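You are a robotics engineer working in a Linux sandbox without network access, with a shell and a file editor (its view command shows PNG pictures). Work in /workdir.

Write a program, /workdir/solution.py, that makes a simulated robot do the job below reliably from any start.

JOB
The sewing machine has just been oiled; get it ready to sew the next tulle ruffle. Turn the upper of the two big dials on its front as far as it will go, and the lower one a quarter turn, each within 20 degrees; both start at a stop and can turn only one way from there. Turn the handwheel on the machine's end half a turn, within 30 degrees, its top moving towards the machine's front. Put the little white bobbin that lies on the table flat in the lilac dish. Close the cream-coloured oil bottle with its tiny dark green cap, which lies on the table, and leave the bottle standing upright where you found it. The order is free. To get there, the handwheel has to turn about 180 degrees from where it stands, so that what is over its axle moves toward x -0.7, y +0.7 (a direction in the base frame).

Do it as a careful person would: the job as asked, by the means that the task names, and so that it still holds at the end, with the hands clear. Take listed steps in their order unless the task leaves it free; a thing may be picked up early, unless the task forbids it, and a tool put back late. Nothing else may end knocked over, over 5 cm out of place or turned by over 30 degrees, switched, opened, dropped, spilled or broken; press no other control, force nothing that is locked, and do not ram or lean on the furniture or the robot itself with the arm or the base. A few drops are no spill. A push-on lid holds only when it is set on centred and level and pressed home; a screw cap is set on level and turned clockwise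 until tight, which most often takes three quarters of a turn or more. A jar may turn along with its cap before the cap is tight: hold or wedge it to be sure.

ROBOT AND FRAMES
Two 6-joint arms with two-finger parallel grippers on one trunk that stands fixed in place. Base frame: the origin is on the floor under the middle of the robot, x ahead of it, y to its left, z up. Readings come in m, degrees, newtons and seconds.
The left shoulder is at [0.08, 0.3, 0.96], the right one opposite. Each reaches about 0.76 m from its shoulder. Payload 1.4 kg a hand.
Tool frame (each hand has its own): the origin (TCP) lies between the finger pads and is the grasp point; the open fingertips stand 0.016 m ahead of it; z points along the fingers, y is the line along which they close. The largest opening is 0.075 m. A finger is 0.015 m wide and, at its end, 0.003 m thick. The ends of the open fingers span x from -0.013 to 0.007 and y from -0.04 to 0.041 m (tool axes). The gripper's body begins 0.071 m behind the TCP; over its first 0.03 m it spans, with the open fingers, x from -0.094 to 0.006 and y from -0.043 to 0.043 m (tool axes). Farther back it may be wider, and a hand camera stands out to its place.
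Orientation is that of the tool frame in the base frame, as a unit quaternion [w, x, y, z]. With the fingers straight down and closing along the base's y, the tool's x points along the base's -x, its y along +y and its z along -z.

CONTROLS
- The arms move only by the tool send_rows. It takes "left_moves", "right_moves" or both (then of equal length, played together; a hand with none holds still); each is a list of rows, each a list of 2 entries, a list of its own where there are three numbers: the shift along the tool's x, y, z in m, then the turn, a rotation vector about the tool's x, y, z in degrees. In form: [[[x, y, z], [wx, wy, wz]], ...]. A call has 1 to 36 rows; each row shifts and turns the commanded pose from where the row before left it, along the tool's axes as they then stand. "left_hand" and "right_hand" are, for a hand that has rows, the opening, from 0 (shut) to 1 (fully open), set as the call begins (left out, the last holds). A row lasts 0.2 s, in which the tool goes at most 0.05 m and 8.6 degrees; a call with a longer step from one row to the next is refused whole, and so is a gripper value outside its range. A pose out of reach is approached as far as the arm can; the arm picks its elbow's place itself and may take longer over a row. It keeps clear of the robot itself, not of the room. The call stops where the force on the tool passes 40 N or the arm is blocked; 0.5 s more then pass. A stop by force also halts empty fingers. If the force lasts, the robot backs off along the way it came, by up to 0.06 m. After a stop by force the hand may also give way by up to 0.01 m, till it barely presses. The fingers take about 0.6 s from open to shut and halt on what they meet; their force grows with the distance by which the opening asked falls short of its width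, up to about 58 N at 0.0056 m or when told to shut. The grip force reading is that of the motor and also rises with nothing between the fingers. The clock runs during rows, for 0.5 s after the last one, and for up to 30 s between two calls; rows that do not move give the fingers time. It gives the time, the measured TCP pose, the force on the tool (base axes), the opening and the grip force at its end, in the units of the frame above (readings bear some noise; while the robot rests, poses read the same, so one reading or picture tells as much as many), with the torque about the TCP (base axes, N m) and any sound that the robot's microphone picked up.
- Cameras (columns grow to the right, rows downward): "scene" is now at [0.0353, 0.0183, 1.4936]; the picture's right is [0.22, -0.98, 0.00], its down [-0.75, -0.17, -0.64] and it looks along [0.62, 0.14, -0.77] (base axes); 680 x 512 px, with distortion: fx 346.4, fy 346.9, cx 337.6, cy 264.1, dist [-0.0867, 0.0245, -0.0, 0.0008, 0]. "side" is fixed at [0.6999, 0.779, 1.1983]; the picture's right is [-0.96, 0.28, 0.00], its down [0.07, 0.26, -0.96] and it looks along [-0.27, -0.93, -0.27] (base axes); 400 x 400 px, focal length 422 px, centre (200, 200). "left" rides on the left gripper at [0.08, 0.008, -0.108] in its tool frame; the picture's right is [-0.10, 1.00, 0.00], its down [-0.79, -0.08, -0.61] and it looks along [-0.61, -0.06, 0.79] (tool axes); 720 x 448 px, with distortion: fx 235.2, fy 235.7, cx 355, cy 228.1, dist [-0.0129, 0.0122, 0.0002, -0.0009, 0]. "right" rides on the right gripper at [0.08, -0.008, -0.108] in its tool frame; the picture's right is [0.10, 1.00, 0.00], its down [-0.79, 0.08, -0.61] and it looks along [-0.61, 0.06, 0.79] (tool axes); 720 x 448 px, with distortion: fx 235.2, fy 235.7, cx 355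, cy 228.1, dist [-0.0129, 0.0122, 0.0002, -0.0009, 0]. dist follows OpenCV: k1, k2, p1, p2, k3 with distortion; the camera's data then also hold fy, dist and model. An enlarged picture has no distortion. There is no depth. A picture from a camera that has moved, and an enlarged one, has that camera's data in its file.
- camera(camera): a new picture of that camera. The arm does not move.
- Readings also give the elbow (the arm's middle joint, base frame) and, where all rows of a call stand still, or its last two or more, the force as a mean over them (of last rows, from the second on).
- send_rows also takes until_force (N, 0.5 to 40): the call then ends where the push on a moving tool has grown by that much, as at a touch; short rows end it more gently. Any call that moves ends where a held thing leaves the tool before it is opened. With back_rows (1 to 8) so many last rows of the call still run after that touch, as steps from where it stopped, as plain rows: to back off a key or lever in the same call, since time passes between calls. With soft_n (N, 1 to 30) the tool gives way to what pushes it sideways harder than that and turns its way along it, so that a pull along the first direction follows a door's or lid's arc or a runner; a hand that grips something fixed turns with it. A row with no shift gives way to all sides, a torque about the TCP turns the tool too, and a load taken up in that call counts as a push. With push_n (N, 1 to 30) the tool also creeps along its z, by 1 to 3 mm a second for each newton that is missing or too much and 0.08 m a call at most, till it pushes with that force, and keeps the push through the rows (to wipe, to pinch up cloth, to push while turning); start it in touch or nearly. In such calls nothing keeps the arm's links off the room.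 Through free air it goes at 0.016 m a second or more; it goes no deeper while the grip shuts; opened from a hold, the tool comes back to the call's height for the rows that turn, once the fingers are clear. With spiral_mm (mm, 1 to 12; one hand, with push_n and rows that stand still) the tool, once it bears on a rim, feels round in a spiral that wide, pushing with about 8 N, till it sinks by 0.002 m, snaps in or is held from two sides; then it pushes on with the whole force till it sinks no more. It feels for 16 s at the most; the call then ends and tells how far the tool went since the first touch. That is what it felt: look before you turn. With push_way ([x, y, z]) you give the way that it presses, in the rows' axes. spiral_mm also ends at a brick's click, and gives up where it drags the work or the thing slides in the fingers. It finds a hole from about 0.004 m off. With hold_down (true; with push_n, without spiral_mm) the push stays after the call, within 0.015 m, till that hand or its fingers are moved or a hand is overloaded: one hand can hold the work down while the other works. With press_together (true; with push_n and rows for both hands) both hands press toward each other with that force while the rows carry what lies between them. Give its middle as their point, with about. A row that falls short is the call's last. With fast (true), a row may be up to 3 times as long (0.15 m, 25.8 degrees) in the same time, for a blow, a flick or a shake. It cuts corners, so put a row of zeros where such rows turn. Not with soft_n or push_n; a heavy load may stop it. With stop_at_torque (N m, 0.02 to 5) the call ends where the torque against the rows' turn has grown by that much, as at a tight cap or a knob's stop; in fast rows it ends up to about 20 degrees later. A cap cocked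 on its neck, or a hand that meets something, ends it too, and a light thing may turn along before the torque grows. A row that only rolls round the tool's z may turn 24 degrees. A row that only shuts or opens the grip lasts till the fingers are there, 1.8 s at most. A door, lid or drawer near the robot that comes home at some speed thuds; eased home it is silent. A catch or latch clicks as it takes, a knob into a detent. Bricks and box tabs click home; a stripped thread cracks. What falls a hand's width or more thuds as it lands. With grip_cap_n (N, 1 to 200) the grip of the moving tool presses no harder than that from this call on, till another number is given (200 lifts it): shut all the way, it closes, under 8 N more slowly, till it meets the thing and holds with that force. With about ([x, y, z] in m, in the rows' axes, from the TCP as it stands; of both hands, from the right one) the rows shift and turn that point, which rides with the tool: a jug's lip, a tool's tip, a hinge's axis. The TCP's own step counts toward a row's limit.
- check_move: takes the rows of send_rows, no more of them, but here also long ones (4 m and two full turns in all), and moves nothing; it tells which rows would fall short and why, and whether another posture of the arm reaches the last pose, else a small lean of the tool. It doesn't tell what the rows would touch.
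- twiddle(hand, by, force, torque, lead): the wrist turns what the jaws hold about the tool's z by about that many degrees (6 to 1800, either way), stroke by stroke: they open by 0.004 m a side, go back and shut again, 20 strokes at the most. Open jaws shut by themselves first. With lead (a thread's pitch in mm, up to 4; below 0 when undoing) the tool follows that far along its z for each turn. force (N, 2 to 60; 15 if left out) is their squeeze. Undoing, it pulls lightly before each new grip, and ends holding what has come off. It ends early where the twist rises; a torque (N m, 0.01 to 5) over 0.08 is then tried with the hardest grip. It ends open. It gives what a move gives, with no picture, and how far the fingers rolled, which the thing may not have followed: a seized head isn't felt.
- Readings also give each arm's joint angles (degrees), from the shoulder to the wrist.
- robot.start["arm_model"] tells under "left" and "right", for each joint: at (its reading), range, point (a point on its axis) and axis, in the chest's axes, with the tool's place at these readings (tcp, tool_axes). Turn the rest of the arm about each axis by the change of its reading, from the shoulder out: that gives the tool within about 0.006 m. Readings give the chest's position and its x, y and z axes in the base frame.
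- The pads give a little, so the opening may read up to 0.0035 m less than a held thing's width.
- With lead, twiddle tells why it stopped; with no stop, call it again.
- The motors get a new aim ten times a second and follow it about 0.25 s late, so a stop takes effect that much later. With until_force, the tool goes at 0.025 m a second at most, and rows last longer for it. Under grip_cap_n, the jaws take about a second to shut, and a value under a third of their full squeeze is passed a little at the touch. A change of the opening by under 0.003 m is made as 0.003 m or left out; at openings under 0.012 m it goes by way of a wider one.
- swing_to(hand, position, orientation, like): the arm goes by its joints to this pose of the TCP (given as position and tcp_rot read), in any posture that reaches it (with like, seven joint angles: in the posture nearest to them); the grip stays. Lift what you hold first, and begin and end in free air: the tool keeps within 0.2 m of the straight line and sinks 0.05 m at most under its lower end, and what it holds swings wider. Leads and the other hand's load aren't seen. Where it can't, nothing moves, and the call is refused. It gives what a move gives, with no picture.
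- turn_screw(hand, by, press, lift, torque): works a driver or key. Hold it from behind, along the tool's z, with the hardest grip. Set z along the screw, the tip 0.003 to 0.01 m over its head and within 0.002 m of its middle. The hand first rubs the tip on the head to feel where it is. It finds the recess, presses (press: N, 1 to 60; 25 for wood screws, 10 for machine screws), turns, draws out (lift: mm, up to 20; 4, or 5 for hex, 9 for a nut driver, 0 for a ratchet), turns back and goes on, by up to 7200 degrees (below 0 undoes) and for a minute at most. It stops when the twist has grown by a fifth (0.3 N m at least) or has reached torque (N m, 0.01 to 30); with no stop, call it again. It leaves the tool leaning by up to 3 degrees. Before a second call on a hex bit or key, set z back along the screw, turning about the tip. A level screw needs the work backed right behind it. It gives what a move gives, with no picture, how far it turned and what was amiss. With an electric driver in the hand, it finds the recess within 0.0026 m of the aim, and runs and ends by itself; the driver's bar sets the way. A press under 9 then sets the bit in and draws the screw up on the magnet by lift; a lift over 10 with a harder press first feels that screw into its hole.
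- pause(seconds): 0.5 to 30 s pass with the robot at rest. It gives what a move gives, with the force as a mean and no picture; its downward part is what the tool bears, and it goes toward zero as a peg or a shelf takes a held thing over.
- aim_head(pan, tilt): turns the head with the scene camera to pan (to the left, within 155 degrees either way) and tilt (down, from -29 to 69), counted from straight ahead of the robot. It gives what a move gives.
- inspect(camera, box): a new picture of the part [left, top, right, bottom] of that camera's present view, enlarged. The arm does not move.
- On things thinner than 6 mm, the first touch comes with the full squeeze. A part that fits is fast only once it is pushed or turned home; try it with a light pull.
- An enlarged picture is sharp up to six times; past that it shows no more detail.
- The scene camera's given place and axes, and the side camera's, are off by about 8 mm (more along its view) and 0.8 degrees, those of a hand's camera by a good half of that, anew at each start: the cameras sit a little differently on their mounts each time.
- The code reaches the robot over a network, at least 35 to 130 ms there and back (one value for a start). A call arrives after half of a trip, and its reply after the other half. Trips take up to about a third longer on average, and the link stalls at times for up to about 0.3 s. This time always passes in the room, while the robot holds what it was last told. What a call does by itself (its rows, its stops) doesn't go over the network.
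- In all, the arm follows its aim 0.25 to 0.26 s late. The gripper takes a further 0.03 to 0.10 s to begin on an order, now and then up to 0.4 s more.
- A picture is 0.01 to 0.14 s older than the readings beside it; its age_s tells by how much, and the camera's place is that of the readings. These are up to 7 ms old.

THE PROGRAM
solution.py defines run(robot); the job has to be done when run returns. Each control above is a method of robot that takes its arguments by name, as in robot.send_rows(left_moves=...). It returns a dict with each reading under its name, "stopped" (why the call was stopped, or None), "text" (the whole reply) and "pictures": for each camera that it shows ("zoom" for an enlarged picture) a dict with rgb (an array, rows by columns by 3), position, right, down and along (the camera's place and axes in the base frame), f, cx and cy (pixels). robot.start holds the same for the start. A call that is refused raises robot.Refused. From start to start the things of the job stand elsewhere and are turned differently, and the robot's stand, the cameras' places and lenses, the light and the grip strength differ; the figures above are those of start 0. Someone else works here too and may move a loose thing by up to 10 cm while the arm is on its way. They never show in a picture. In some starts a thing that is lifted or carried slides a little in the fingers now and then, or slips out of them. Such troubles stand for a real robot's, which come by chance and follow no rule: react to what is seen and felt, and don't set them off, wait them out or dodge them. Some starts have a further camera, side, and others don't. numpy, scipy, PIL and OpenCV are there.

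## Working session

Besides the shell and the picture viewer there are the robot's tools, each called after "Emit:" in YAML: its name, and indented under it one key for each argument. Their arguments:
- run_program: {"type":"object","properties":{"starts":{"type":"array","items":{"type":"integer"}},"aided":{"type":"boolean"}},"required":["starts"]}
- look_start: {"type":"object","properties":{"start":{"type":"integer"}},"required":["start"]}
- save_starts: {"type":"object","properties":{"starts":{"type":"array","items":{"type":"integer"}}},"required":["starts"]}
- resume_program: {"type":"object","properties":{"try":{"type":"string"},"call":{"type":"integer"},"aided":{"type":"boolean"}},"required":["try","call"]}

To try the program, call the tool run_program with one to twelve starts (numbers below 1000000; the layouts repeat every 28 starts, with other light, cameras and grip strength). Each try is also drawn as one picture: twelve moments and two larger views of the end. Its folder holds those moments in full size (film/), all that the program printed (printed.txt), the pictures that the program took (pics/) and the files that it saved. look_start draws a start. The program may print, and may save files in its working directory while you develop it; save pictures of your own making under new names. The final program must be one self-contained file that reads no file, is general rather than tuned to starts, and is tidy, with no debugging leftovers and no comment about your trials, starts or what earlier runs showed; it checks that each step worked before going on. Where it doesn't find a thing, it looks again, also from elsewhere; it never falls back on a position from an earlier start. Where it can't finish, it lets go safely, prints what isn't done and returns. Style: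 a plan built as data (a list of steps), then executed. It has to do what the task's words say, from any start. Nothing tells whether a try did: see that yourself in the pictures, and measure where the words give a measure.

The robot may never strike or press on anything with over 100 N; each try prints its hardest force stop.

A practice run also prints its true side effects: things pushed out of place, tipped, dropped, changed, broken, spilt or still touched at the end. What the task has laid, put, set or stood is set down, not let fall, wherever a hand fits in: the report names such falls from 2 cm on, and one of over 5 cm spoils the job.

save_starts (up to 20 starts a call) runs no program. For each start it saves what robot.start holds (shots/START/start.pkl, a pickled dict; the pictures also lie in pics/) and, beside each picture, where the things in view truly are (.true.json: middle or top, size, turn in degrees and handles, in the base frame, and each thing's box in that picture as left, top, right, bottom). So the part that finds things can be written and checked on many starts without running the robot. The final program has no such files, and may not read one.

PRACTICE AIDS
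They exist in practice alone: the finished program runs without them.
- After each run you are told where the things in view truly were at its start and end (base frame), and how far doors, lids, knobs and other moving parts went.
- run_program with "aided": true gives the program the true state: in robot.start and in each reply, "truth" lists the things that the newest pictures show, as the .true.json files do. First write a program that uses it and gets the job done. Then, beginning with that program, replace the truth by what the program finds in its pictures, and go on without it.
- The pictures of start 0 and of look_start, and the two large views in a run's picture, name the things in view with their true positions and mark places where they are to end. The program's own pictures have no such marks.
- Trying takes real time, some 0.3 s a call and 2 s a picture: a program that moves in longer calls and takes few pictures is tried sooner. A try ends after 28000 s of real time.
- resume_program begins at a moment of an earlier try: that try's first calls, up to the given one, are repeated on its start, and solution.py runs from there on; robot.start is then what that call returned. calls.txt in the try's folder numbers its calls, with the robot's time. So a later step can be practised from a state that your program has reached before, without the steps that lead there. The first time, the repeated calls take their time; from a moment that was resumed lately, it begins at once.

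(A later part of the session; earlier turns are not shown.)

```bash
cd /workdir && wc src/*.py && cat mk.sh && cat src/p1_base.py
```

```text
  425  2199 19813 src/p1_base.py
   80   578  4275 src/p2_see.py
  173  1118  9098 src/p3_things.py
  182  1152  9195 src/p4_machine.py
  162   989  8585 src/p5_room.py
  160   797  7489 src/p6_bench.py
  192  1159  9718 src/p7_knobs.py
  257  1448 11783 src/p8_things.py
   48   160  1495 src/p9_plan.py
   36   169  2296 src/x_util.py
 1715  9769 83747 total
cd /workdir; cat src/p[1-9]*.py src/x_util.py $1 > solution.py; python -m py_compile solution.py
"""Get a freshly oiled sewing machine ready: two dials, the handwheel, a bobbin and a bottle cap.

Lengths are in metres and angles in degrees. The head camera surveys the table, the hand
cameras are registered against that survey, and every step is measured again after it is done.
"""
import heapq
from collections import defaultdict
from contextlib import suppress
from dataclasses import dataclass, replace
from functools import cached_property

import cv2
import numpy as np
from scipy import ndimage
from scipy.optimize import least_squares
from scipy.spatial.transform import Rotation

UP = np.array([0.0, 0.0, 1.0])
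TABLE = 0.75
WORKSPACE = np.array([0.42, 0.08, TABLE])
FINGERTIP = np.array([0.0, 0.0, 0.016])
FULL_OPENING = 0.075


class Trouble(Exception):
    """A step did not go as planned; the message says what was seen or felt."""


class Stopped(Trouble):
    """The robot ended a move early."""


# ---------------------------------------------------------------- geometry

def unit(v):
    v = np.asarray(v, float)
    return v / np.linalg.norm(v, axis=-1, keepdims=True)


def turn(axis, degrees):
    """Rotation matrices about one axis, for one angle or an array of them."""
    degrees = np.asarray(degrees, float)
    vectors = degrees.reshape(-1, 1) * unit(axis)
    return Rotation.from_rotvec(vectors, degrees=True).as_matrix().reshape(degrees.shape + (3, 3))


def rotation_vector(matrix):
    flat = Rotation.from_matrix(matrix.reshape(-1, 3, 3)).as_rotvec(degrees=True)
    return flat.reshape(matrix.shape[:-1])


def rotation_matrix(vector):
    return Rotation.from_rotvec(vector, degrees=True).as_matrix()


def apply(matrices, vectors):
    return np.einsum('...ij,...j->...i', matrices, vectors)


def pointing(heading, dip, roll=0.0):
    """Tool axes for fingers that point along a heading, dipped below level, camera underneath."""
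    level = np.array([[0.0, 0.0, 1.0], [0.0, 1.0, 0.0], [-1.0, 0.0, 0.0]])
    return turn(UP, heading) @ turn([0, 1, 0], dip) @ turn([1, 0, 0], roll) @ level


def ring(radius, count=24, first=0.0, last=360.0):
    angles = np.radians(np.linspace(first, last, count, endpoint=False))
    return radius * np.stack([np.cos(angles), np.sin(angles), np.zeros(count)], -1)


def grid(*axes):
    return np.stack(np.meshgrid(*axes, indexing='ij'), -1).reshape(-1, len(axes))


def wrap(degrees):
    return (degrees + 180.0) % 360.0 - 180.0


def minimise(misses, x, slack=1.0, step=0.03):
    """Least squares from x on that gives little weight to misses beyond the slack."""
    def slopes(x):
        return np.transpose([misses(x + nudge) - misses(x - nudge) for nudge in step * np.eye(len(x))]) / (2 * step)

    return least_squares(misses, x, slopes, loss='cauchy', f_scale=slack, max_nfev=40).x


# ---------------------------------------------------------------- pictures

def blur(image, sigma):
    return cv2.GaussianBlur(np.asarray(image, np.float32), (0, 0), sigma)


@dataclass
class View:
    """A picture with its camera; the columns of axes are right, down and along."""
    rgb: np.ndarray
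    position: np.ndarray
    axes: np.ndarray
    focal: np.ndarray
    centre: np.ndarray
    distortion: np.ndarray

    @classmethod
    def of(cls, picture):
        axes = np.array([picture[name] for name in ('right', 'down', 'along')], float).T
        return cls(np.asarray(picture['rgb']), np.array(picture['position'], float),
                   Rotation.from_matrix(axes).as_matrix(),
                   np.array([picture['f'], picture.get('fy', picture['f'])], float),
                   np.array([picture['cx'], picture['cy']], float),
                   np.array(picture.get('dist', np.zeros(5)), float))

    @property
    def size(self):
        return np.array(self.rgb.shape[1::-1])

    @cached_property
    def smooth(self):
        return blur(self.rgb, 0.7)

    @cached_property
    def wood(self):
        """The colour of the table's wood."""
        pixels = self.smooth[::3, ::3].reshape(-1, 3) + 4
        red, green, blue = pixels.T
        wood = pixels[(red > 1.2 * green) & (green > 1.2 * blue) & (red > 40)]
        return np.median(wood, 0) if len(wood) > 300 else np.percentile(pixels, 90, axis=0) * [0.68, 0.5, 0.325]

    @cached_property
    def tones(self):
        """Coolness, pinkness and lightness of each pixel, as logarithms relative to the table's wood."""
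        relative = np.log((self.smooth + 4) / self.wood)
        return (relative @ [[-1, 1, 0], [0, -2, 1], [1, 1, 0]]).astype(np.float32)

    @cached_property
    def edges(self):
        """Sharp edges as unit vectors at twice the angle of their normals; soft shading and grain give little."""
        down, right = np.gradient(blur(self.rgb, 1.0) - blur(self.rgb, 3.0), axis=(0, 1))
        power = np.sum(right ** 2 + down ** 2, -1, keepdims=True)
        return np.stack([right ** 2 - down ** 2, 2 * right * down], -1).sum(2) / (power + 4 * np.median(power) + 0.05)

    def _bend(self, xy):
        k1, k2, p1, p2, k3 = self.distortion
        x, y = xy[..., 0], xy[..., 1]
        r2 = np.minimum(x * x + y * y, 4.0)
        radial = k1 * r2 + k2 * r2 ** 2 + k3 * r2 ** 3
        return np.stack([x * radial + 2 * p1 * x * y + p2 * (r2 + 2 * x * x),
                         y * radial + p1 * (r2 + 2 * y * y) + 2 * p2 * x * y], -1)

    def project(self, points):
        local = (np.asarray(points) - self.position) @ self.axes
        xy = local[..., :2] / np.maximum(local[..., 2:], 1e-3)
        if self.distortion.any():
            xy = xy + self._bend(xy)
        return self.centre + self.focal * xy

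    def rays(self, pixels):
        seen = xy = (np.asarray(pixels, float) - self.centre) / self.focal
        for _ in range(8):
            xy = seen - self._bend(xy)
        return unit(np.concatenate([xy, np.ones_like(xy[..., :1])], -1) @ self.axes.T)

    def at_height(self, pixels, height):
        rays = self.rays(pixels)
        return self.position + rays * (height - self.position[2]) / rays[..., 2:]

    def shows(self, points, margin=0):
        pixels = self.project(points)
        return np.all((pixels >= margin) & (pixels <= self.size - 1 - margin), -1)

    def towards(self, point):
        """Two directions across the line of sight to a point, and the one along it."""
        sight = unit(point - self.position)
        sideways = unit(np.cross(sight, UP))
        return np.array([sideways, np.cross(sight, sideways), sight])

    def pixel_size(self, point):
        return (point - self.position) @ self.axes[:, 2] / self.focal[0]

    def sample(self, image, points, outside=0.0):
        """Values of an image of this view where the points appear."""
        pixels = self.project(points)
        flat = pixels.reshape(-1, 2).T[::-1]
        planes = image[..., None] if image.ndim == 2 else image
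        values = [ndimage.map_coordinates(planes[..., k], flat, np.float32, order=1, cval=outside)
                  for k in range(planes.shape[2])]
        return np.stack(values, -1).reshape(pixels.shape[:-1] + image.shape[2:])

    def moved(self, shift, rotation):
        return replace(self, position=self.position + shift, axes=rotation @ self.axes)

    def box_around(self, point, span):
        half = max(span / 2 / self.pixel_size(point), 12)
        middle = np.clip(self.project(point), 8, self.size - 8)
        corners = np.clip([middle - half, middle + half], 0, self.size)
        return [int(v) for v in corners.ravel()]


# ---------------------------------------------------------------- arms

class Arm:
    """One arm, moved in joint space.

    The cameras measure its errors: an offset between each motor's reading and its joint, and a shift
    between the robot's frame and the one the head sees. Poses given and taken are corrected for both.
    """
    JOINTS = [0, 1, 3, 4, 5, 6]
    PLAY = np.array([0.15, 0.5, 0.3, 0.15, 0.2, 0.15])
    MOST_LAG = np.array([0.8, 2.0, 2.2, 1.8, 1.2, 1.0])
    STIFFNESS = np.array([1.4, 1.4, 1.4, 0.175, 0.175, 0.175])
    MOBILITY = np.array([1.0, 0.5, 1.0, 1.5, 1.0, 0.3])
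    DOUBT = np.array([0.7, 0.7, 0.7, 2.0, 2.0, 2.0, 0.012, 0.012, 0.012])

    def __init__(self, robot, side):
        self.robot, self.side, self.reading = robot, side, robot.start
        model = robot.start['arm_model'][side]
        chest = np.array(robot.start['chest position'])
        self.zero = np.array(model['at'])[self.JOINTS]
        self.limits = np.array(model['range'])[self.JOINTS]
        self.pivots = np.array(model['point'])[self.JOINTS] + chest
        self.spindles = unit(np.array(model['axis'])[self.JOINTS])
        self.tcp = np.array(model['tcp']) + chest
        self.tool = Rotation.from_matrix(np.array(model['tool_axes']).T).as_matrix()
        self.offset, self.shift = np.zeros(6), np.zeros(3)
        self.aim = self.motors
        point, axes = self.forward(self.aim)
        camera = View.of(robot.start['pictures'][side])
        self.mount = replace(camera, position=(camera.position - point) @ axes, axes=axes.T @ camera.axes)
        self.mount_error = np.zeros(3)

    def chain(self, joints):
        """Tool point, tool axes, joint pivots and joint spindles for any array of joint angles."""
        joints = np.asarray(joints, float)
        axes, shift = np.eye(3), np.broadcast_to(self.shift, joints.shape[:-1] + (3,))
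        pivots, spindles = [], []
        for k in range(6):
            pivots.append(apply(axes, self.pivots[k]) + shift)
            spindles.append(np.broadcast_to(apply(axes, self.spindles[k]), shift.shape))
            axes = axes @ turn(self.spindles[k], joints[..., k] - self.zero[k])
            shift = pivots[k] - apply(axes, self.pivots[k])
        return apply(axes, self.tcp) + shift, axes @ self.tool, np.stack(pivots, -2), np.stack(spindles, -2)

    def forward(self, joints):
        return self.chain(joints)[:2]

    def linearise(self, joints, point, axes):
        """The Jacobian (per degree) and the remaining shift and turn (radians) to a pose."""
        at, facing, pivots, spindles = self.chain(joints)
        columns = np.concatenate([np.cross(spindles, at[..., None, :] - pivots), spindles], -1)
        twist = np.radians(rotation_vector(axes @ np.swapaxes(facing, -1, -2)))
        return np.radians(np.swapaxes(columns, -1, -2)), np.concatenate([point - at, twist], -1)

    def inverse(self, point, axes, seed=None):
        """Joint angles for any array of poses, and whether each is reached with room to spare."""
        shape = np.broadcast_shapes(np.shape(point)[:-1], np.shape(axes)[:-2])
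        joints = np.broadcast_to([0, 25, 100, 0, 90, 0] if seed is None else seed, shape + (6,))
        scale = np.array([1, 1, 1, 0.2, 0.2, 0.2])
        for _ in range(25):
            jacobian, error = self.linearise(joints, point, axes)
            jacobian, error = jacobian * scale[:, None], error * scale
            miss = np.linalg.norm(error, axis=-1)
            if miss.max() < 2e-5:
                break
            across = np.swapaxes(jacobian, -1, -2)
            step = np.linalg.solve(across @ jacobian + 2e-8 * np.eye(6), across @ error[..., None])[..., 0]
            step /= np.maximum(1, np.abs(step).max(-1, keepdims=True) / 25)
            joints = np.clip(joints + step, *(self.limits.T + self.offset))
        return joints, (miss < 5e-4) & self.allowed(joints)

    def allowed(self, joints, slack=0.0):
        """Whether postures keep off the joint limits and the stretched elbow and folded wrist."""
        low = np.maximum(self.limits[:, 0] + 3, [-180, -180, 30, -180, 14, -180])
        high = np.minimum(self.limits[:, 1] - 3, [180, 180, 165, 180, 166, 180])
        motors = joints - self.offset
        return np.all((motors >= low - slack) & (motors <= high + slack), -1)

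    def read(self, name):
        return np.array(self.reading[f'{self.side}_{name}'])

    @property
    def motors(self):
        """The motors' angles, refined with the finer reading of the tool's pose."""
        joints = self.read('joint angles')[self.JOINTS]
        axes = Rotation.from_quat(np.roll(self.read('tcp_rot'), -1)).as_matrix()
        jacobian, error = self.linearise(joints, self.read('position') + self.shift, axes)
        weight = 1 / np.array([5e-5, 5e-5, 5e-5, 1e-3, 1e-3, 1e-3])
        system = np.vstack([jacobian * weight[:, None], np.eye(6) / 0.03])
        return joints + np.linalg.lstsq(system, np.r_[error * weight, np.zeros(6)], rcond=None)[0]

    @property
    def joints(self):
        return self.motors + self.offset

    @property
    def point(self):
        return self.forward(self.joints)[0]

    @property
    def axes(self):
        return self.forward(self.joints)[1]

    @property
    def width(self):
        return float(self.read('gripper_width'))

    def anchor(self):
        """Set the commanded pose to where the tool is, so that it is known exactly."""
        self.aim = self.motors
        point, axes = self.forward(self.aim)
        self.reading = self.robot.swing_to(
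            hand=self.side, position=(point - self.shift).tolist(), like=self.read('joint angles').tolist(),
            orientation=np.roll(Rotation.from_matrix(axes).as_quat(), 1).tolist())

    def command(self, aims, opening=None, **options):
        """Send one row for each set of motor angles."""
        for first in range(0, len(aims), 36):
            points, axes = self.forward(np.vstack([self.aim, aims[first:first + 36]]))
            back = np.swapaxes(axes[:-1], -1, -2)
            rows = np.stack([apply(back, np.diff(points, axis=0)), rotation_vector(back @ axes[1:])], 1)
            options[f'{self.side}_moves'] = rows.tolist()
            if opening is not None:
                options[f'{self.side}_hand'] = float(np.clip(opening / FULL_OPENING, 0, 1))
            self.reading = self.robot.send_rows(**options)
            self.aim = np.array(aims[first:first + 36][-1])
            if self.reading['stopped']:
                reason = self.reading['stopped']
                self.anchor()
                raise Stopped(f'the {self.side} arm was stopped ({reason})')

    def steer(self, aims, speed=0.2, **options):
        """Run through a list of motor angles at an even pace that eases in and out."""
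        aims = np.vstack([self.aim, aims])
        dense = np.concatenate([np.linspace(a, b, 8, endpoint=False) for a, b in zip(aims, aims[1:])] + [aims[-1:]])
        points, axes = self.forward(dense)
        twist = np.linalg.norm(rotation_vector(np.swapaxes(axes[:-1], -1, -2) @ axes[1:]), axis=-1)
        effort = np.max([np.linalg.norm(np.diff(points, axis=0), axis=-1), twist * 0.0055,
                         np.abs(np.diff(dense, axis=0)).max(-1) * 0.004], 0)
        rows = np.r_[0, np.cumsum(effort + 1e-9)] / (0.2 * speed)
        pace = np.r_[0.5, np.ones(max(int(np.ceil(rows[-1] - 1)), 0)), 0.4, 0.1]
        marks = np.cumsum(pace) / pace.sum() * rows[-1]
        self.command(np.stack([np.interp(marks, rows, column) for column in dense.T], -1), **options)

    def follow(self, path, speed=0.2, **options):
        """Follow true joint angles, leading each motor by the play in its joint."""
        path = np.atleast_2d(path) - self.offset
        steps = np.diff(np.vstack([self.motors, path]), axis=0)
        lead, aims = self.aim - self.motors, []
        for target, step in zip(path, steps):
            lead = np.clip(lead + 4 * step, -self.PLAY, self.PLAY)
            aims.append(target + lead)
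        self.steer(aims, speed, **options)

    def trail(self, points, axes):
        """Joint angles along a run of close poses, each solved from the one before."""
        path = [self.joints]
        for point, facing in zip(points, axes):
            joints, _ = self.inverse(point, facing, path[-1])
            if (np.linalg.norm(self.forward(joints)[0] - point) > 0.003 or np.abs(joints - path[-1]).max() > 25
                    or not self.allowed(joints, slack=10)):
                raise Trouble(f'the {self.side} arm cannot reach {np.round(point, 3)}')
            path.append(joints)
        return np.array(path[1:])

    def line(self, point, axes=None):
        """Joint angles along the straight line from the present pose to another."""
        start, facing = self.forward(self.joints)
        twist = rotation_vector((facing if axes is None else axes) @ facing.T)
        count = int(max(np.linalg.norm(point - start) / 0.01, np.linalg.norm(twist) / 5)) + 1
        share = np.arange(1, count + 1)[:, None] / count
        return self.trail(start + share * (point - start), rotation_matrix(share * twist) @ facing)

    def slide(self, point, axes=None, speed=0.08, **options):
        self.follow(self.line(point, axes), speed, **options)

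    def settle(self, point, tolerance=0.001, tries=8):
        """Creep onto a point, favouring the joints that have the least play to take up, and never pressing hard."""
        for _ in range(tries):
            jacobian, error = self.linearise(self.joints, point, self.axes)
            if np.linalg.norm(error[:3]) < tolerance:
                break
            before, mobility = self.motors, self.MOBILITY
            for _ in range(3):
                step = mobility * (np.linalg.pinv(jacobian[:3] * mobility) @ error[:3])
                slack = np.maximum(self.PLAY - np.sign(step) * (self.aim - before), 0)
                mobility = self.MOBILITY / (1 + slack / 0.4)
            aim = self.aim + step + np.sign(step) * np.minimum(slack, 5 * np.abs(step))
            aim = np.clip(aim, before - self.MOST_LAG, before + self.MOST_LAG)
            self.command([(self.aim + aim) / 2, aim, aim])
        return point - self.point

    def bearing(self, joints, force, tip):
        """Motor angles at which a point of the tool, held in this posture, pushes with a force."""
        point, axes, pivots, spindles = self.chain(joints)
        torques = np.cross(spindles, point + axes @ tip - pivots) @ force
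        return joints - self.offset + torques / self.STIFFNESS

    def grip(self, opening, force=None):
        """Set the opening and wait for the fingers."""
        options = {} if force is None else {'grip_cap_n': force}
        self.command([self.aim] * 5, opening, **options)

    def expected_view(self, joints=None):
        point, axes = self.forward(self.joints if joints is None else joints)
        return replace(self.mount, position=point + axes @ (self.mount.position + self.mount_error),
                       axes=axes @ self.mount.axes)

    def look(self, point=None, span=None):
        """A picture from the hand, enlarged around a point if one is given, with its true camera."""
        if point is None:
            picture = self.robot.camera(camera=self.side)['pictures'][self.side]
        else:
            box = self.expected_view().box_around(point, span)
            picture = self.robot.inspect(camera=self.side, box=box)['pictures']['zoom']
        view = View.of(picture)
        (read_point, read_axes), (point, axes) = self.forward(self.motors), self.forward(self.joints)
        place = (view.position + self.shift - read_point) @ read_axes + self.mount_error
        return replace(view, position=point + axes @ place, axes=axes @ read_axes.T @ view.axes)

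    def calibrate(self, view, fitted):
        """Correct the errors in the likeliest way, given a hand view and where its camera has proved to be."""
        rotation = fitted.axes @ view.axes.T
        point, axes = fitted.position + rotation @ (self.point - view.position), rotation @ self.axes
        jacobian, error = self.linearise(self.joints, point, axes)
        effects = np.hstack([jacobian, np.eye(6, 3)]) * self.DOUBT
        self.offset = self.offset + (self.DOUBT * (np.linalg.pinv(effects) @ error))[:6]
        self.shift = self.shift + point - self.point
```

```bash
cd /workdir && cat src/p2_see.py src/p3_things.py
```

```text
# ---------------------------------------------------------------- calibration

def fingertip_error(view, point, axes, width):
    """How far the hand camera sits from its given place, from the outlines of the open fingers."""
    corner, pitch = np.array([0.006, 0.0, 0.016]), 1e-4
    camera = (view.position - point) @ axes
    sight = unit((corner - camera) * [1, 0, 1])
    upward = np.array([sight[2], 0, -sight[0]])
    across, along = np.arange(-0.012, 0.012, pitch), np.arange(0.01, -0.014, -pitch)
    found = []
    for sign in (-1, 1):
        outward = np.array([0, sign, 0])
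        patch = corner + (width / 2 + across[None, :, None]) * outward + along[:, None, None] * upward
        grey = view.sample(view.rgb.mean(2), point + patch @ axes.T, 255)
        finger, backdrop = np.percentile(grey[-40:], 15), np.percentile(grey[:40], 30)
        labels, count = ndimage.label(grey < (finger + backdrop) / 2)
        if backdrop < 1.2 * finger or not count:
            return None
        outline = labels == np.bincount(labels.ravel())[1:].argmax() + 1
        top = outline.any(1).argmax()
        if not 0 < top < len(along) - 20:
            return None
        inner = outline[top + 10:top + 20].argmax(1).mean()
        found.append(corner + (width / 2 + across[0] + inner * pitch) * outward + along[top] * upward)
    span = found[1] - found[0]
    error = corner - camera - (np.mean(found, 0) - camera) * width / np.linalg.norm(span)
    return error if abs(span @ upward) < 0.003 and np.linalg.norm(error) < 0.015 else None


def wood_grain(view, points):
    """The table's grain as seen from above, with even contrast, and where it is visible."""
    colour = view.sample(view.rgb, points) + 4
    red, green, blue = np.moveaxis(blur(colour, 1), -1, 0)
    wood = ndimage.binary_erosion((red > 1.3 * blue) & (red > 1.1 * green) & (red > 25), iterations=2)
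    level = np.log(colour[..., 0] + colour[..., 1])

    def mean(image, sigma):
        return blur(image * wood, sigma) / (blur(wood, sigma) + 1e-3)

    detail = mean(level, 1) - mean(level, 5)
    return (wood * detail / np.sqrt(mean(detail ** 2, 8) + 1e-5)).astype(np.float32), wood


def register(view, reference):
    """Correct a hand view's camera so that it sees the table's grain where the reference does."""
    xs, ys, half = np.arange(0.08, 0.85, 0.0015), np.arange(-0.3, 0.5, 0.0015), 18
    points = grid(xs, ys, [TABLE]).reshape(len(xs), len(ys), 3)
    known, known_wood = wood_grain(reference, points)
    fitted = view
    for reach, slack in ((32, 6.0), (8, 1.5), (4, 1.0)):
        seen, seen_wood = wood_grain(fitted, points)
        padded = np.pad(known, reach)
        pixels, places = [], []
        for i, j in grid(np.arange(half, len(xs) - half, 14), np.arange(half, len(ys) - half, 14)):
            patch = np.s_[i - half:i + half + 1, j - half:j + half + 1]
            if seen_wood[patch].mean() < 0.6 or known_wood[patch].mean() < 0.3:
                continue
            around = padded[i - half:i + half + 2 * reach + 1, j - half:j + half + 2 * reach + 1]
            match = cv2.matchTemplate(around, seen[patch], cv2.TM_CCORR_NORMED)
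            a, b = np.unravel_index(match.argmax(), match.shape)
            if match[a, b] > 0.5 and 0 < min(a, b) and max(a, b) < 2 * reach:
                lines = np.array([match[a - 1:a + 2, b], match[a, b - 1:b + 2]])
                peak = [a, b] + (lines[:, 2] - lines[:, 0]) / (2 * lines @ [-1, 2, -1] + 1e-9)
                pixels.append(fitted.project(points[i, j]))
                places.append(points[i, j] + np.r_[peak - reach, 0] * 0.0015)
        if len(places) < 12:
            return None

        def misses(x):
            moved = view.moved(x[:3] / 1000, rotation_matrix(x[3:]))
            return 1000 * (moved.at_height(pixels, TABLE) - places)[:, :2]

        x = np.r_[1000 * (fitted.position - view.position), rotation_vector(fitted.axes @ view.axes.T)]
        for scale in (3 * slack, slack):
            x = minimise(lambda x: np.r_[misses(x).ravel(), x[:3] / 15, x[3:] / 4], x, scale)
        fitted = view.moved(x[:3] / 1000, rotation_matrix(x[3:]))
    agreeing = np.linalg.norm(misses(x), axis=1) < 1.5
    return fitted if agreeing.sum() >= 15 and agreeing.mean() > 0.6 else None


# ---------------------------------------------------------------- round things

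@dataclass(frozen=True)
class Colour:
    """Ranges of coolness, pinkness and lightness, as logarithms relative to the table's wood."""
    coolness: tuple
    pinkness: tuple
    lightness: tuple

    def likeness(self, view):
        low, high = np.array([self.coolness, self.pinkness, self.lightness], np.float32).T
        depth = np.minimum(view.tones - low, high - view.tones) / np.float32([0.16, 0.1, 0.25])
        return np.clip(depth.min(-1) + 0.5, 0, 1)


WOOD = Colour((-0.6, 0.35), (-0.2, 0.3), (-1.2, 0.8))
WHITE = Colour((0.5, 1.1), (-0.08, 0.26), (0.1, 2.0))
LILAC = Colour((0.5, 1.2), (0.21, 0.7), (-0.5, 0.9))
CREAM = Colour((0.25, 0.68), (-0.25, 0.1), (0.15, 2.0))
GREEN = Colour((0.35, 1.5), (-1.0, -0.04), (-2.8, 0.1))
DARK = Colour((-3.0, 3.0), (-3.0, 3.0), (-5.0, 0.1))
BLACK = Colour((0.4, 1.3), (-0.1, 0.4), (-3.0, -0.3))


@dataclass(frozen=True)
class Shape:
    """A round thing: its colours, its radius at some heights, and rings that show a telltale colour."""
    name: str
    colours: tuple
    profile: tuple
    telltales: tuple

    def edge(self, eye):
        """Points and outward normals of the outline seen from a place, in axes near, sideways and along."""
        radii, heights = np.array([(0, self.profile[0][1]), *self.profile, (0, self.profile[-1][1])]).T
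        spread = radii[:-1] * np.diff(heights) + np.diff(radii) * (eye[2] - heights[:-1])
        bearings = np.arccos(np.clip(spread / (np.diff(heights) * eye[0] + 1e-12), -1, 1))
        knots = np.stack([np.repeat(radii, 2)[1:-1], np.repeat(heights, 2)[1:-1], np.repeat(bearings, 2)], -1)
        radius, height, bearing = np.concatenate(np.linspace(knots[:-1], knots[1:], 60, False, axis=1)).T
        points = np.stack([radius * np.cos(bearing), radius * np.sin(bearing), height], -1)
        sights = unit(eye - points)
        normals = np.cross(np.diff(points, axis=0), sights[1:])
        lengths = np.cumsum(np.linalg.norm(normals, axis=1) * (points[1:, 1] > 1e-6))
        chosen = np.searchsorted(lengths, np.arange(0.5, lengths[-1] / self.spacing) * self.spacing)
        points, normals = points[chosen], unit(normals[chosen])
        rays = points[:, None] + np.linspace(-3, 3, 60)[:, None] * self.radius * sights[chosen, None]
        inside = np.interp(rays[..., 2], heights, radii, 0, 0) - np.linalg.norm(rays[..., :2], axis=-1)
        visible = inside.max(1) < 0.01 * self.radius
        return [np.vstack([half[visible], half[visible] * [1, -1, 1]]) for half in (points, normals)]

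    @property
    def spacing(self):
        return self.radius / 8

    @property
    def radius(self):
        return max(radius for radius, _ in self.profile)

    @property
    def middle(self):
        return (self.profile[0][1] + self.profile[-1][1]) / 2

    def outline(self, foot, axis, eye):
        """Points and outward normals of the outline, for any array of places."""
        side = unit(np.cross(axis, eye - foot))
        axes = np.stack(np.broadcast_arrays(np.cross(side, axis), side, axis), -2)
        points, normals = self.edge(apply(axes, eye - foot).reshape(-1, 3).mean(0))
        return foot[..., None, :] + points @ axes, normals @ axes


BOBBIN = Shape('bobbin', (WHITE,), ((0.0101, 0.0), (0.0101, 0.0118)), ((DARK, 0.0005, 0.0118), (WHITE, 0.007, 0.0118)))
DISH = Shape('dish', (LILAC,), ((0.034, 0.021), (0.034, 0.021)), ((LILAC, 0.028, 0.021),))
SAUCER = Shape('saucer', (WHITE,), ((0.073, 0.027), (0.073, 0.027)), ((WHITE, 0.05, 0.027),))
BOTTLE = Shape('oil bottle', (CREAM, WHITE, GREEN),
               ((0.0215, 0.0), (0.0215, 0.0982), (0.0196, 0.1053), (0.0105, 0.1121), (0.0105, 0.1225), (0.0051, 0.1256), (0.0017, 0.137)),
               ((CREAM, 0.012, 0.108), (GREEN, 0.02, 0.018)))
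CAP = Shape('cap', (GREEN,), ((0.0067, 0.0), (0.0049, 0.0113), (0.004, 0.015)), ((GREEN, 0.002, 0.011),))


def contrast(view, shape, feet):
    """How well an upright shape stands out from the wood at each of some places, from 0 to 1."""
    like = np.max([colour.likeness(view) for colour in shape.colours], 0)
    around = WOOD.likeness(view)
    apart = np.maximum(around, 0.4 * (1 - like))
    points, normals = shape.outline(feet, UP, view.position)
    gaps = np.maximum(np.array([0.12, 0.35]) * shape.radius, view.pixel_size(feet.reshape(-1, 3).mean(0)))
    return np.mean([view.sample(like * (1 - around / 2), points - gap * normals)
                    * view.sample(apart, points + gap * normals, 0.4) for gap in gaps], (0, -1))


def search(view, shape):
    """The likeliest place of an upright shape's foot on the table, by its colours, and its score."""
    stride = max(int(0.1 * shape.radius / np.linalg.norm(view.position - WORKSPACE) * view.focal[0]), 1)
    level = shape.telltales[0][2]
    pixels = grid(*(np.arange(0, size, stride) for size in view.size))
    feet = view.at_height(pixels, TABLE + level) - level * UP
    feet = feet[(np.linalg.norm(feet - WORKSPACE, axis=1) < 0.5) & (view.rays(pixels)[:, 2] < 0)]
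    scores = np.ones(len(feet))
    for colour, radius, level in shape.telltales:
        seen = view.sample(colour.likeness(view), feet[:, None] + ring(radius, 8) + level * UP).mean(1)
        scores *= np.minimum(seen / (0.2 if shape.radius > radius > 0.9 * shape.radius else 0.8), 1)
        feet, scores = feet[scores > 0.3], scores[scores > 0.3]
    if not len(feet):
        return None, 0.0
    scores *= np.concatenate([contrast(view, shape, part) for part in np.array_split(feet, len(feet) // 4000 + 1)])
    return feet[scores.argmax()], scores.max()


def strongest_edges(view, points, normals, reach):
    """Pixels of the sharpest change of colour across an outline, and how sharp it is."""
    steps = np.linspace(-reach, reach, 25)
    colours = view.sample(view.smooth, points[:, None] + steps[:, None] * normals[:, None], np.nan)
    slopes = np.nan_to_num(np.linalg.norm(colours[:, 2:] - colours[:, :-2], axis=-1))
    peaks = np.maximum(slopes - 0.7 * slopes.max(1, keepdims=True), 0)
    peaks *= np.abs(np.arange(23) - slopes.argmax(1)[:, None]) <= 3
    shifts = peaks @ steps[1:-1] / (peaks.sum(1) + 1e-9)
    return view.project(points + shifts[:, None] * normals), slopes.max(1)


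def edge_match(view, points, normals, shifts, slack):
    """How much of an outline lies on edges that run its way, give or take some pixels, for each of some shifts."""
    right, down = unit(view.project(points + 1e-4 * normals) - view.project(points)).T
    edges = view.sample(blur(view.edges, slack), points + shifts[:, None])
    return (edges[..., 0] @ (right ** 2 - down ** 2) + edges[..., 1] @ (2 * right * down)) / len(points)


def trace(view, shape, foot, freedom, axis=UP, tilt=0.0, hidden=lambda points: np.False_):
    """Fit a shape to the edges in a view; it may shift by up to the rows of freedom and tilt by some degrees.

    Returns the foot, the axis and how well the visible outline matches, from 0 to 1.
    """
    pixel, pivot = view.pixel_size(foot + 1.6 * shape.middle * axis), 1.6 * shape.middle * axis

    def pose(x):
        rotation = rotation_matrix(x[3:] * tilt)
        return foot + x[:3] @ freedom + pivot - rotation @ pivot, rotation

    def outline(x):
        place, rotation = pose(x)
        points, normals = shape.outline(place, rotation @ axis, view.position)
        shown = view.shows(points, 3) & ~hidden(points)
        return points[shown], normals[shown]

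    def refine(x):
        for reach in np.maximum(np.array([0.08, 0.05, 0.05]) * shape.radius, 3 * pixel):
            (place, rotation), (points, normals) = pose(x), outline(x)
            if len(points) < 10:
                return 0.0, x
            pixels, sharpness = strongest_edges(view, points, normals, reach)
            seen = sharpness >= 0.08 * np.percentile(sharpness, 80)
            ways = unit(view.project(points + 1e-4 * normals) - view.project(points)) * 3 * pixel / reach

            def misses(x, local=(points - place) @ rotation):
                place, rotation = pose(x)
                return np.r_[np.sum((view.project(place + local @ rotation.T) - pixels) * ways, -1)[seen], x / 2]

            x = minimise(misses, x, step=0.003)
        return edge_match(view, *outline(x), np.zeros((1, 3)), 1.0)[0], x

    points, normals = outline(np.zeros(6))
    if len(points) < 10:
        return foot, axis, 0.0
    pitch = max(0.06 * shape.radius / pixel, 1.5)
    counts = [round(np.abs(view.project(points + way) - view.project(points)).max() / pitch) for way in freedom]
    tries = grid(*(np.arange(-count, count + 1) / max(count, 1) for count in counts))
    matches = edge_match(view, points, normals, tries @ freedom, pitch / 2).reshape(2 * np.array(counts) + 1)
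    order = np.argsort(-matches.max((0, 1)))[:4]
    starts = [tries.reshape(-1, 2 * counts[2] + 1, 3)[matches[..., depth].argmax(), depth] for depth in order]
    match, x = max((refine(np.r_[start, 0, 0, 0]) for start in starts), key=lambda result: result[0])
    place, rotation = pose(x)
    return place, rotation @ axis, match
```

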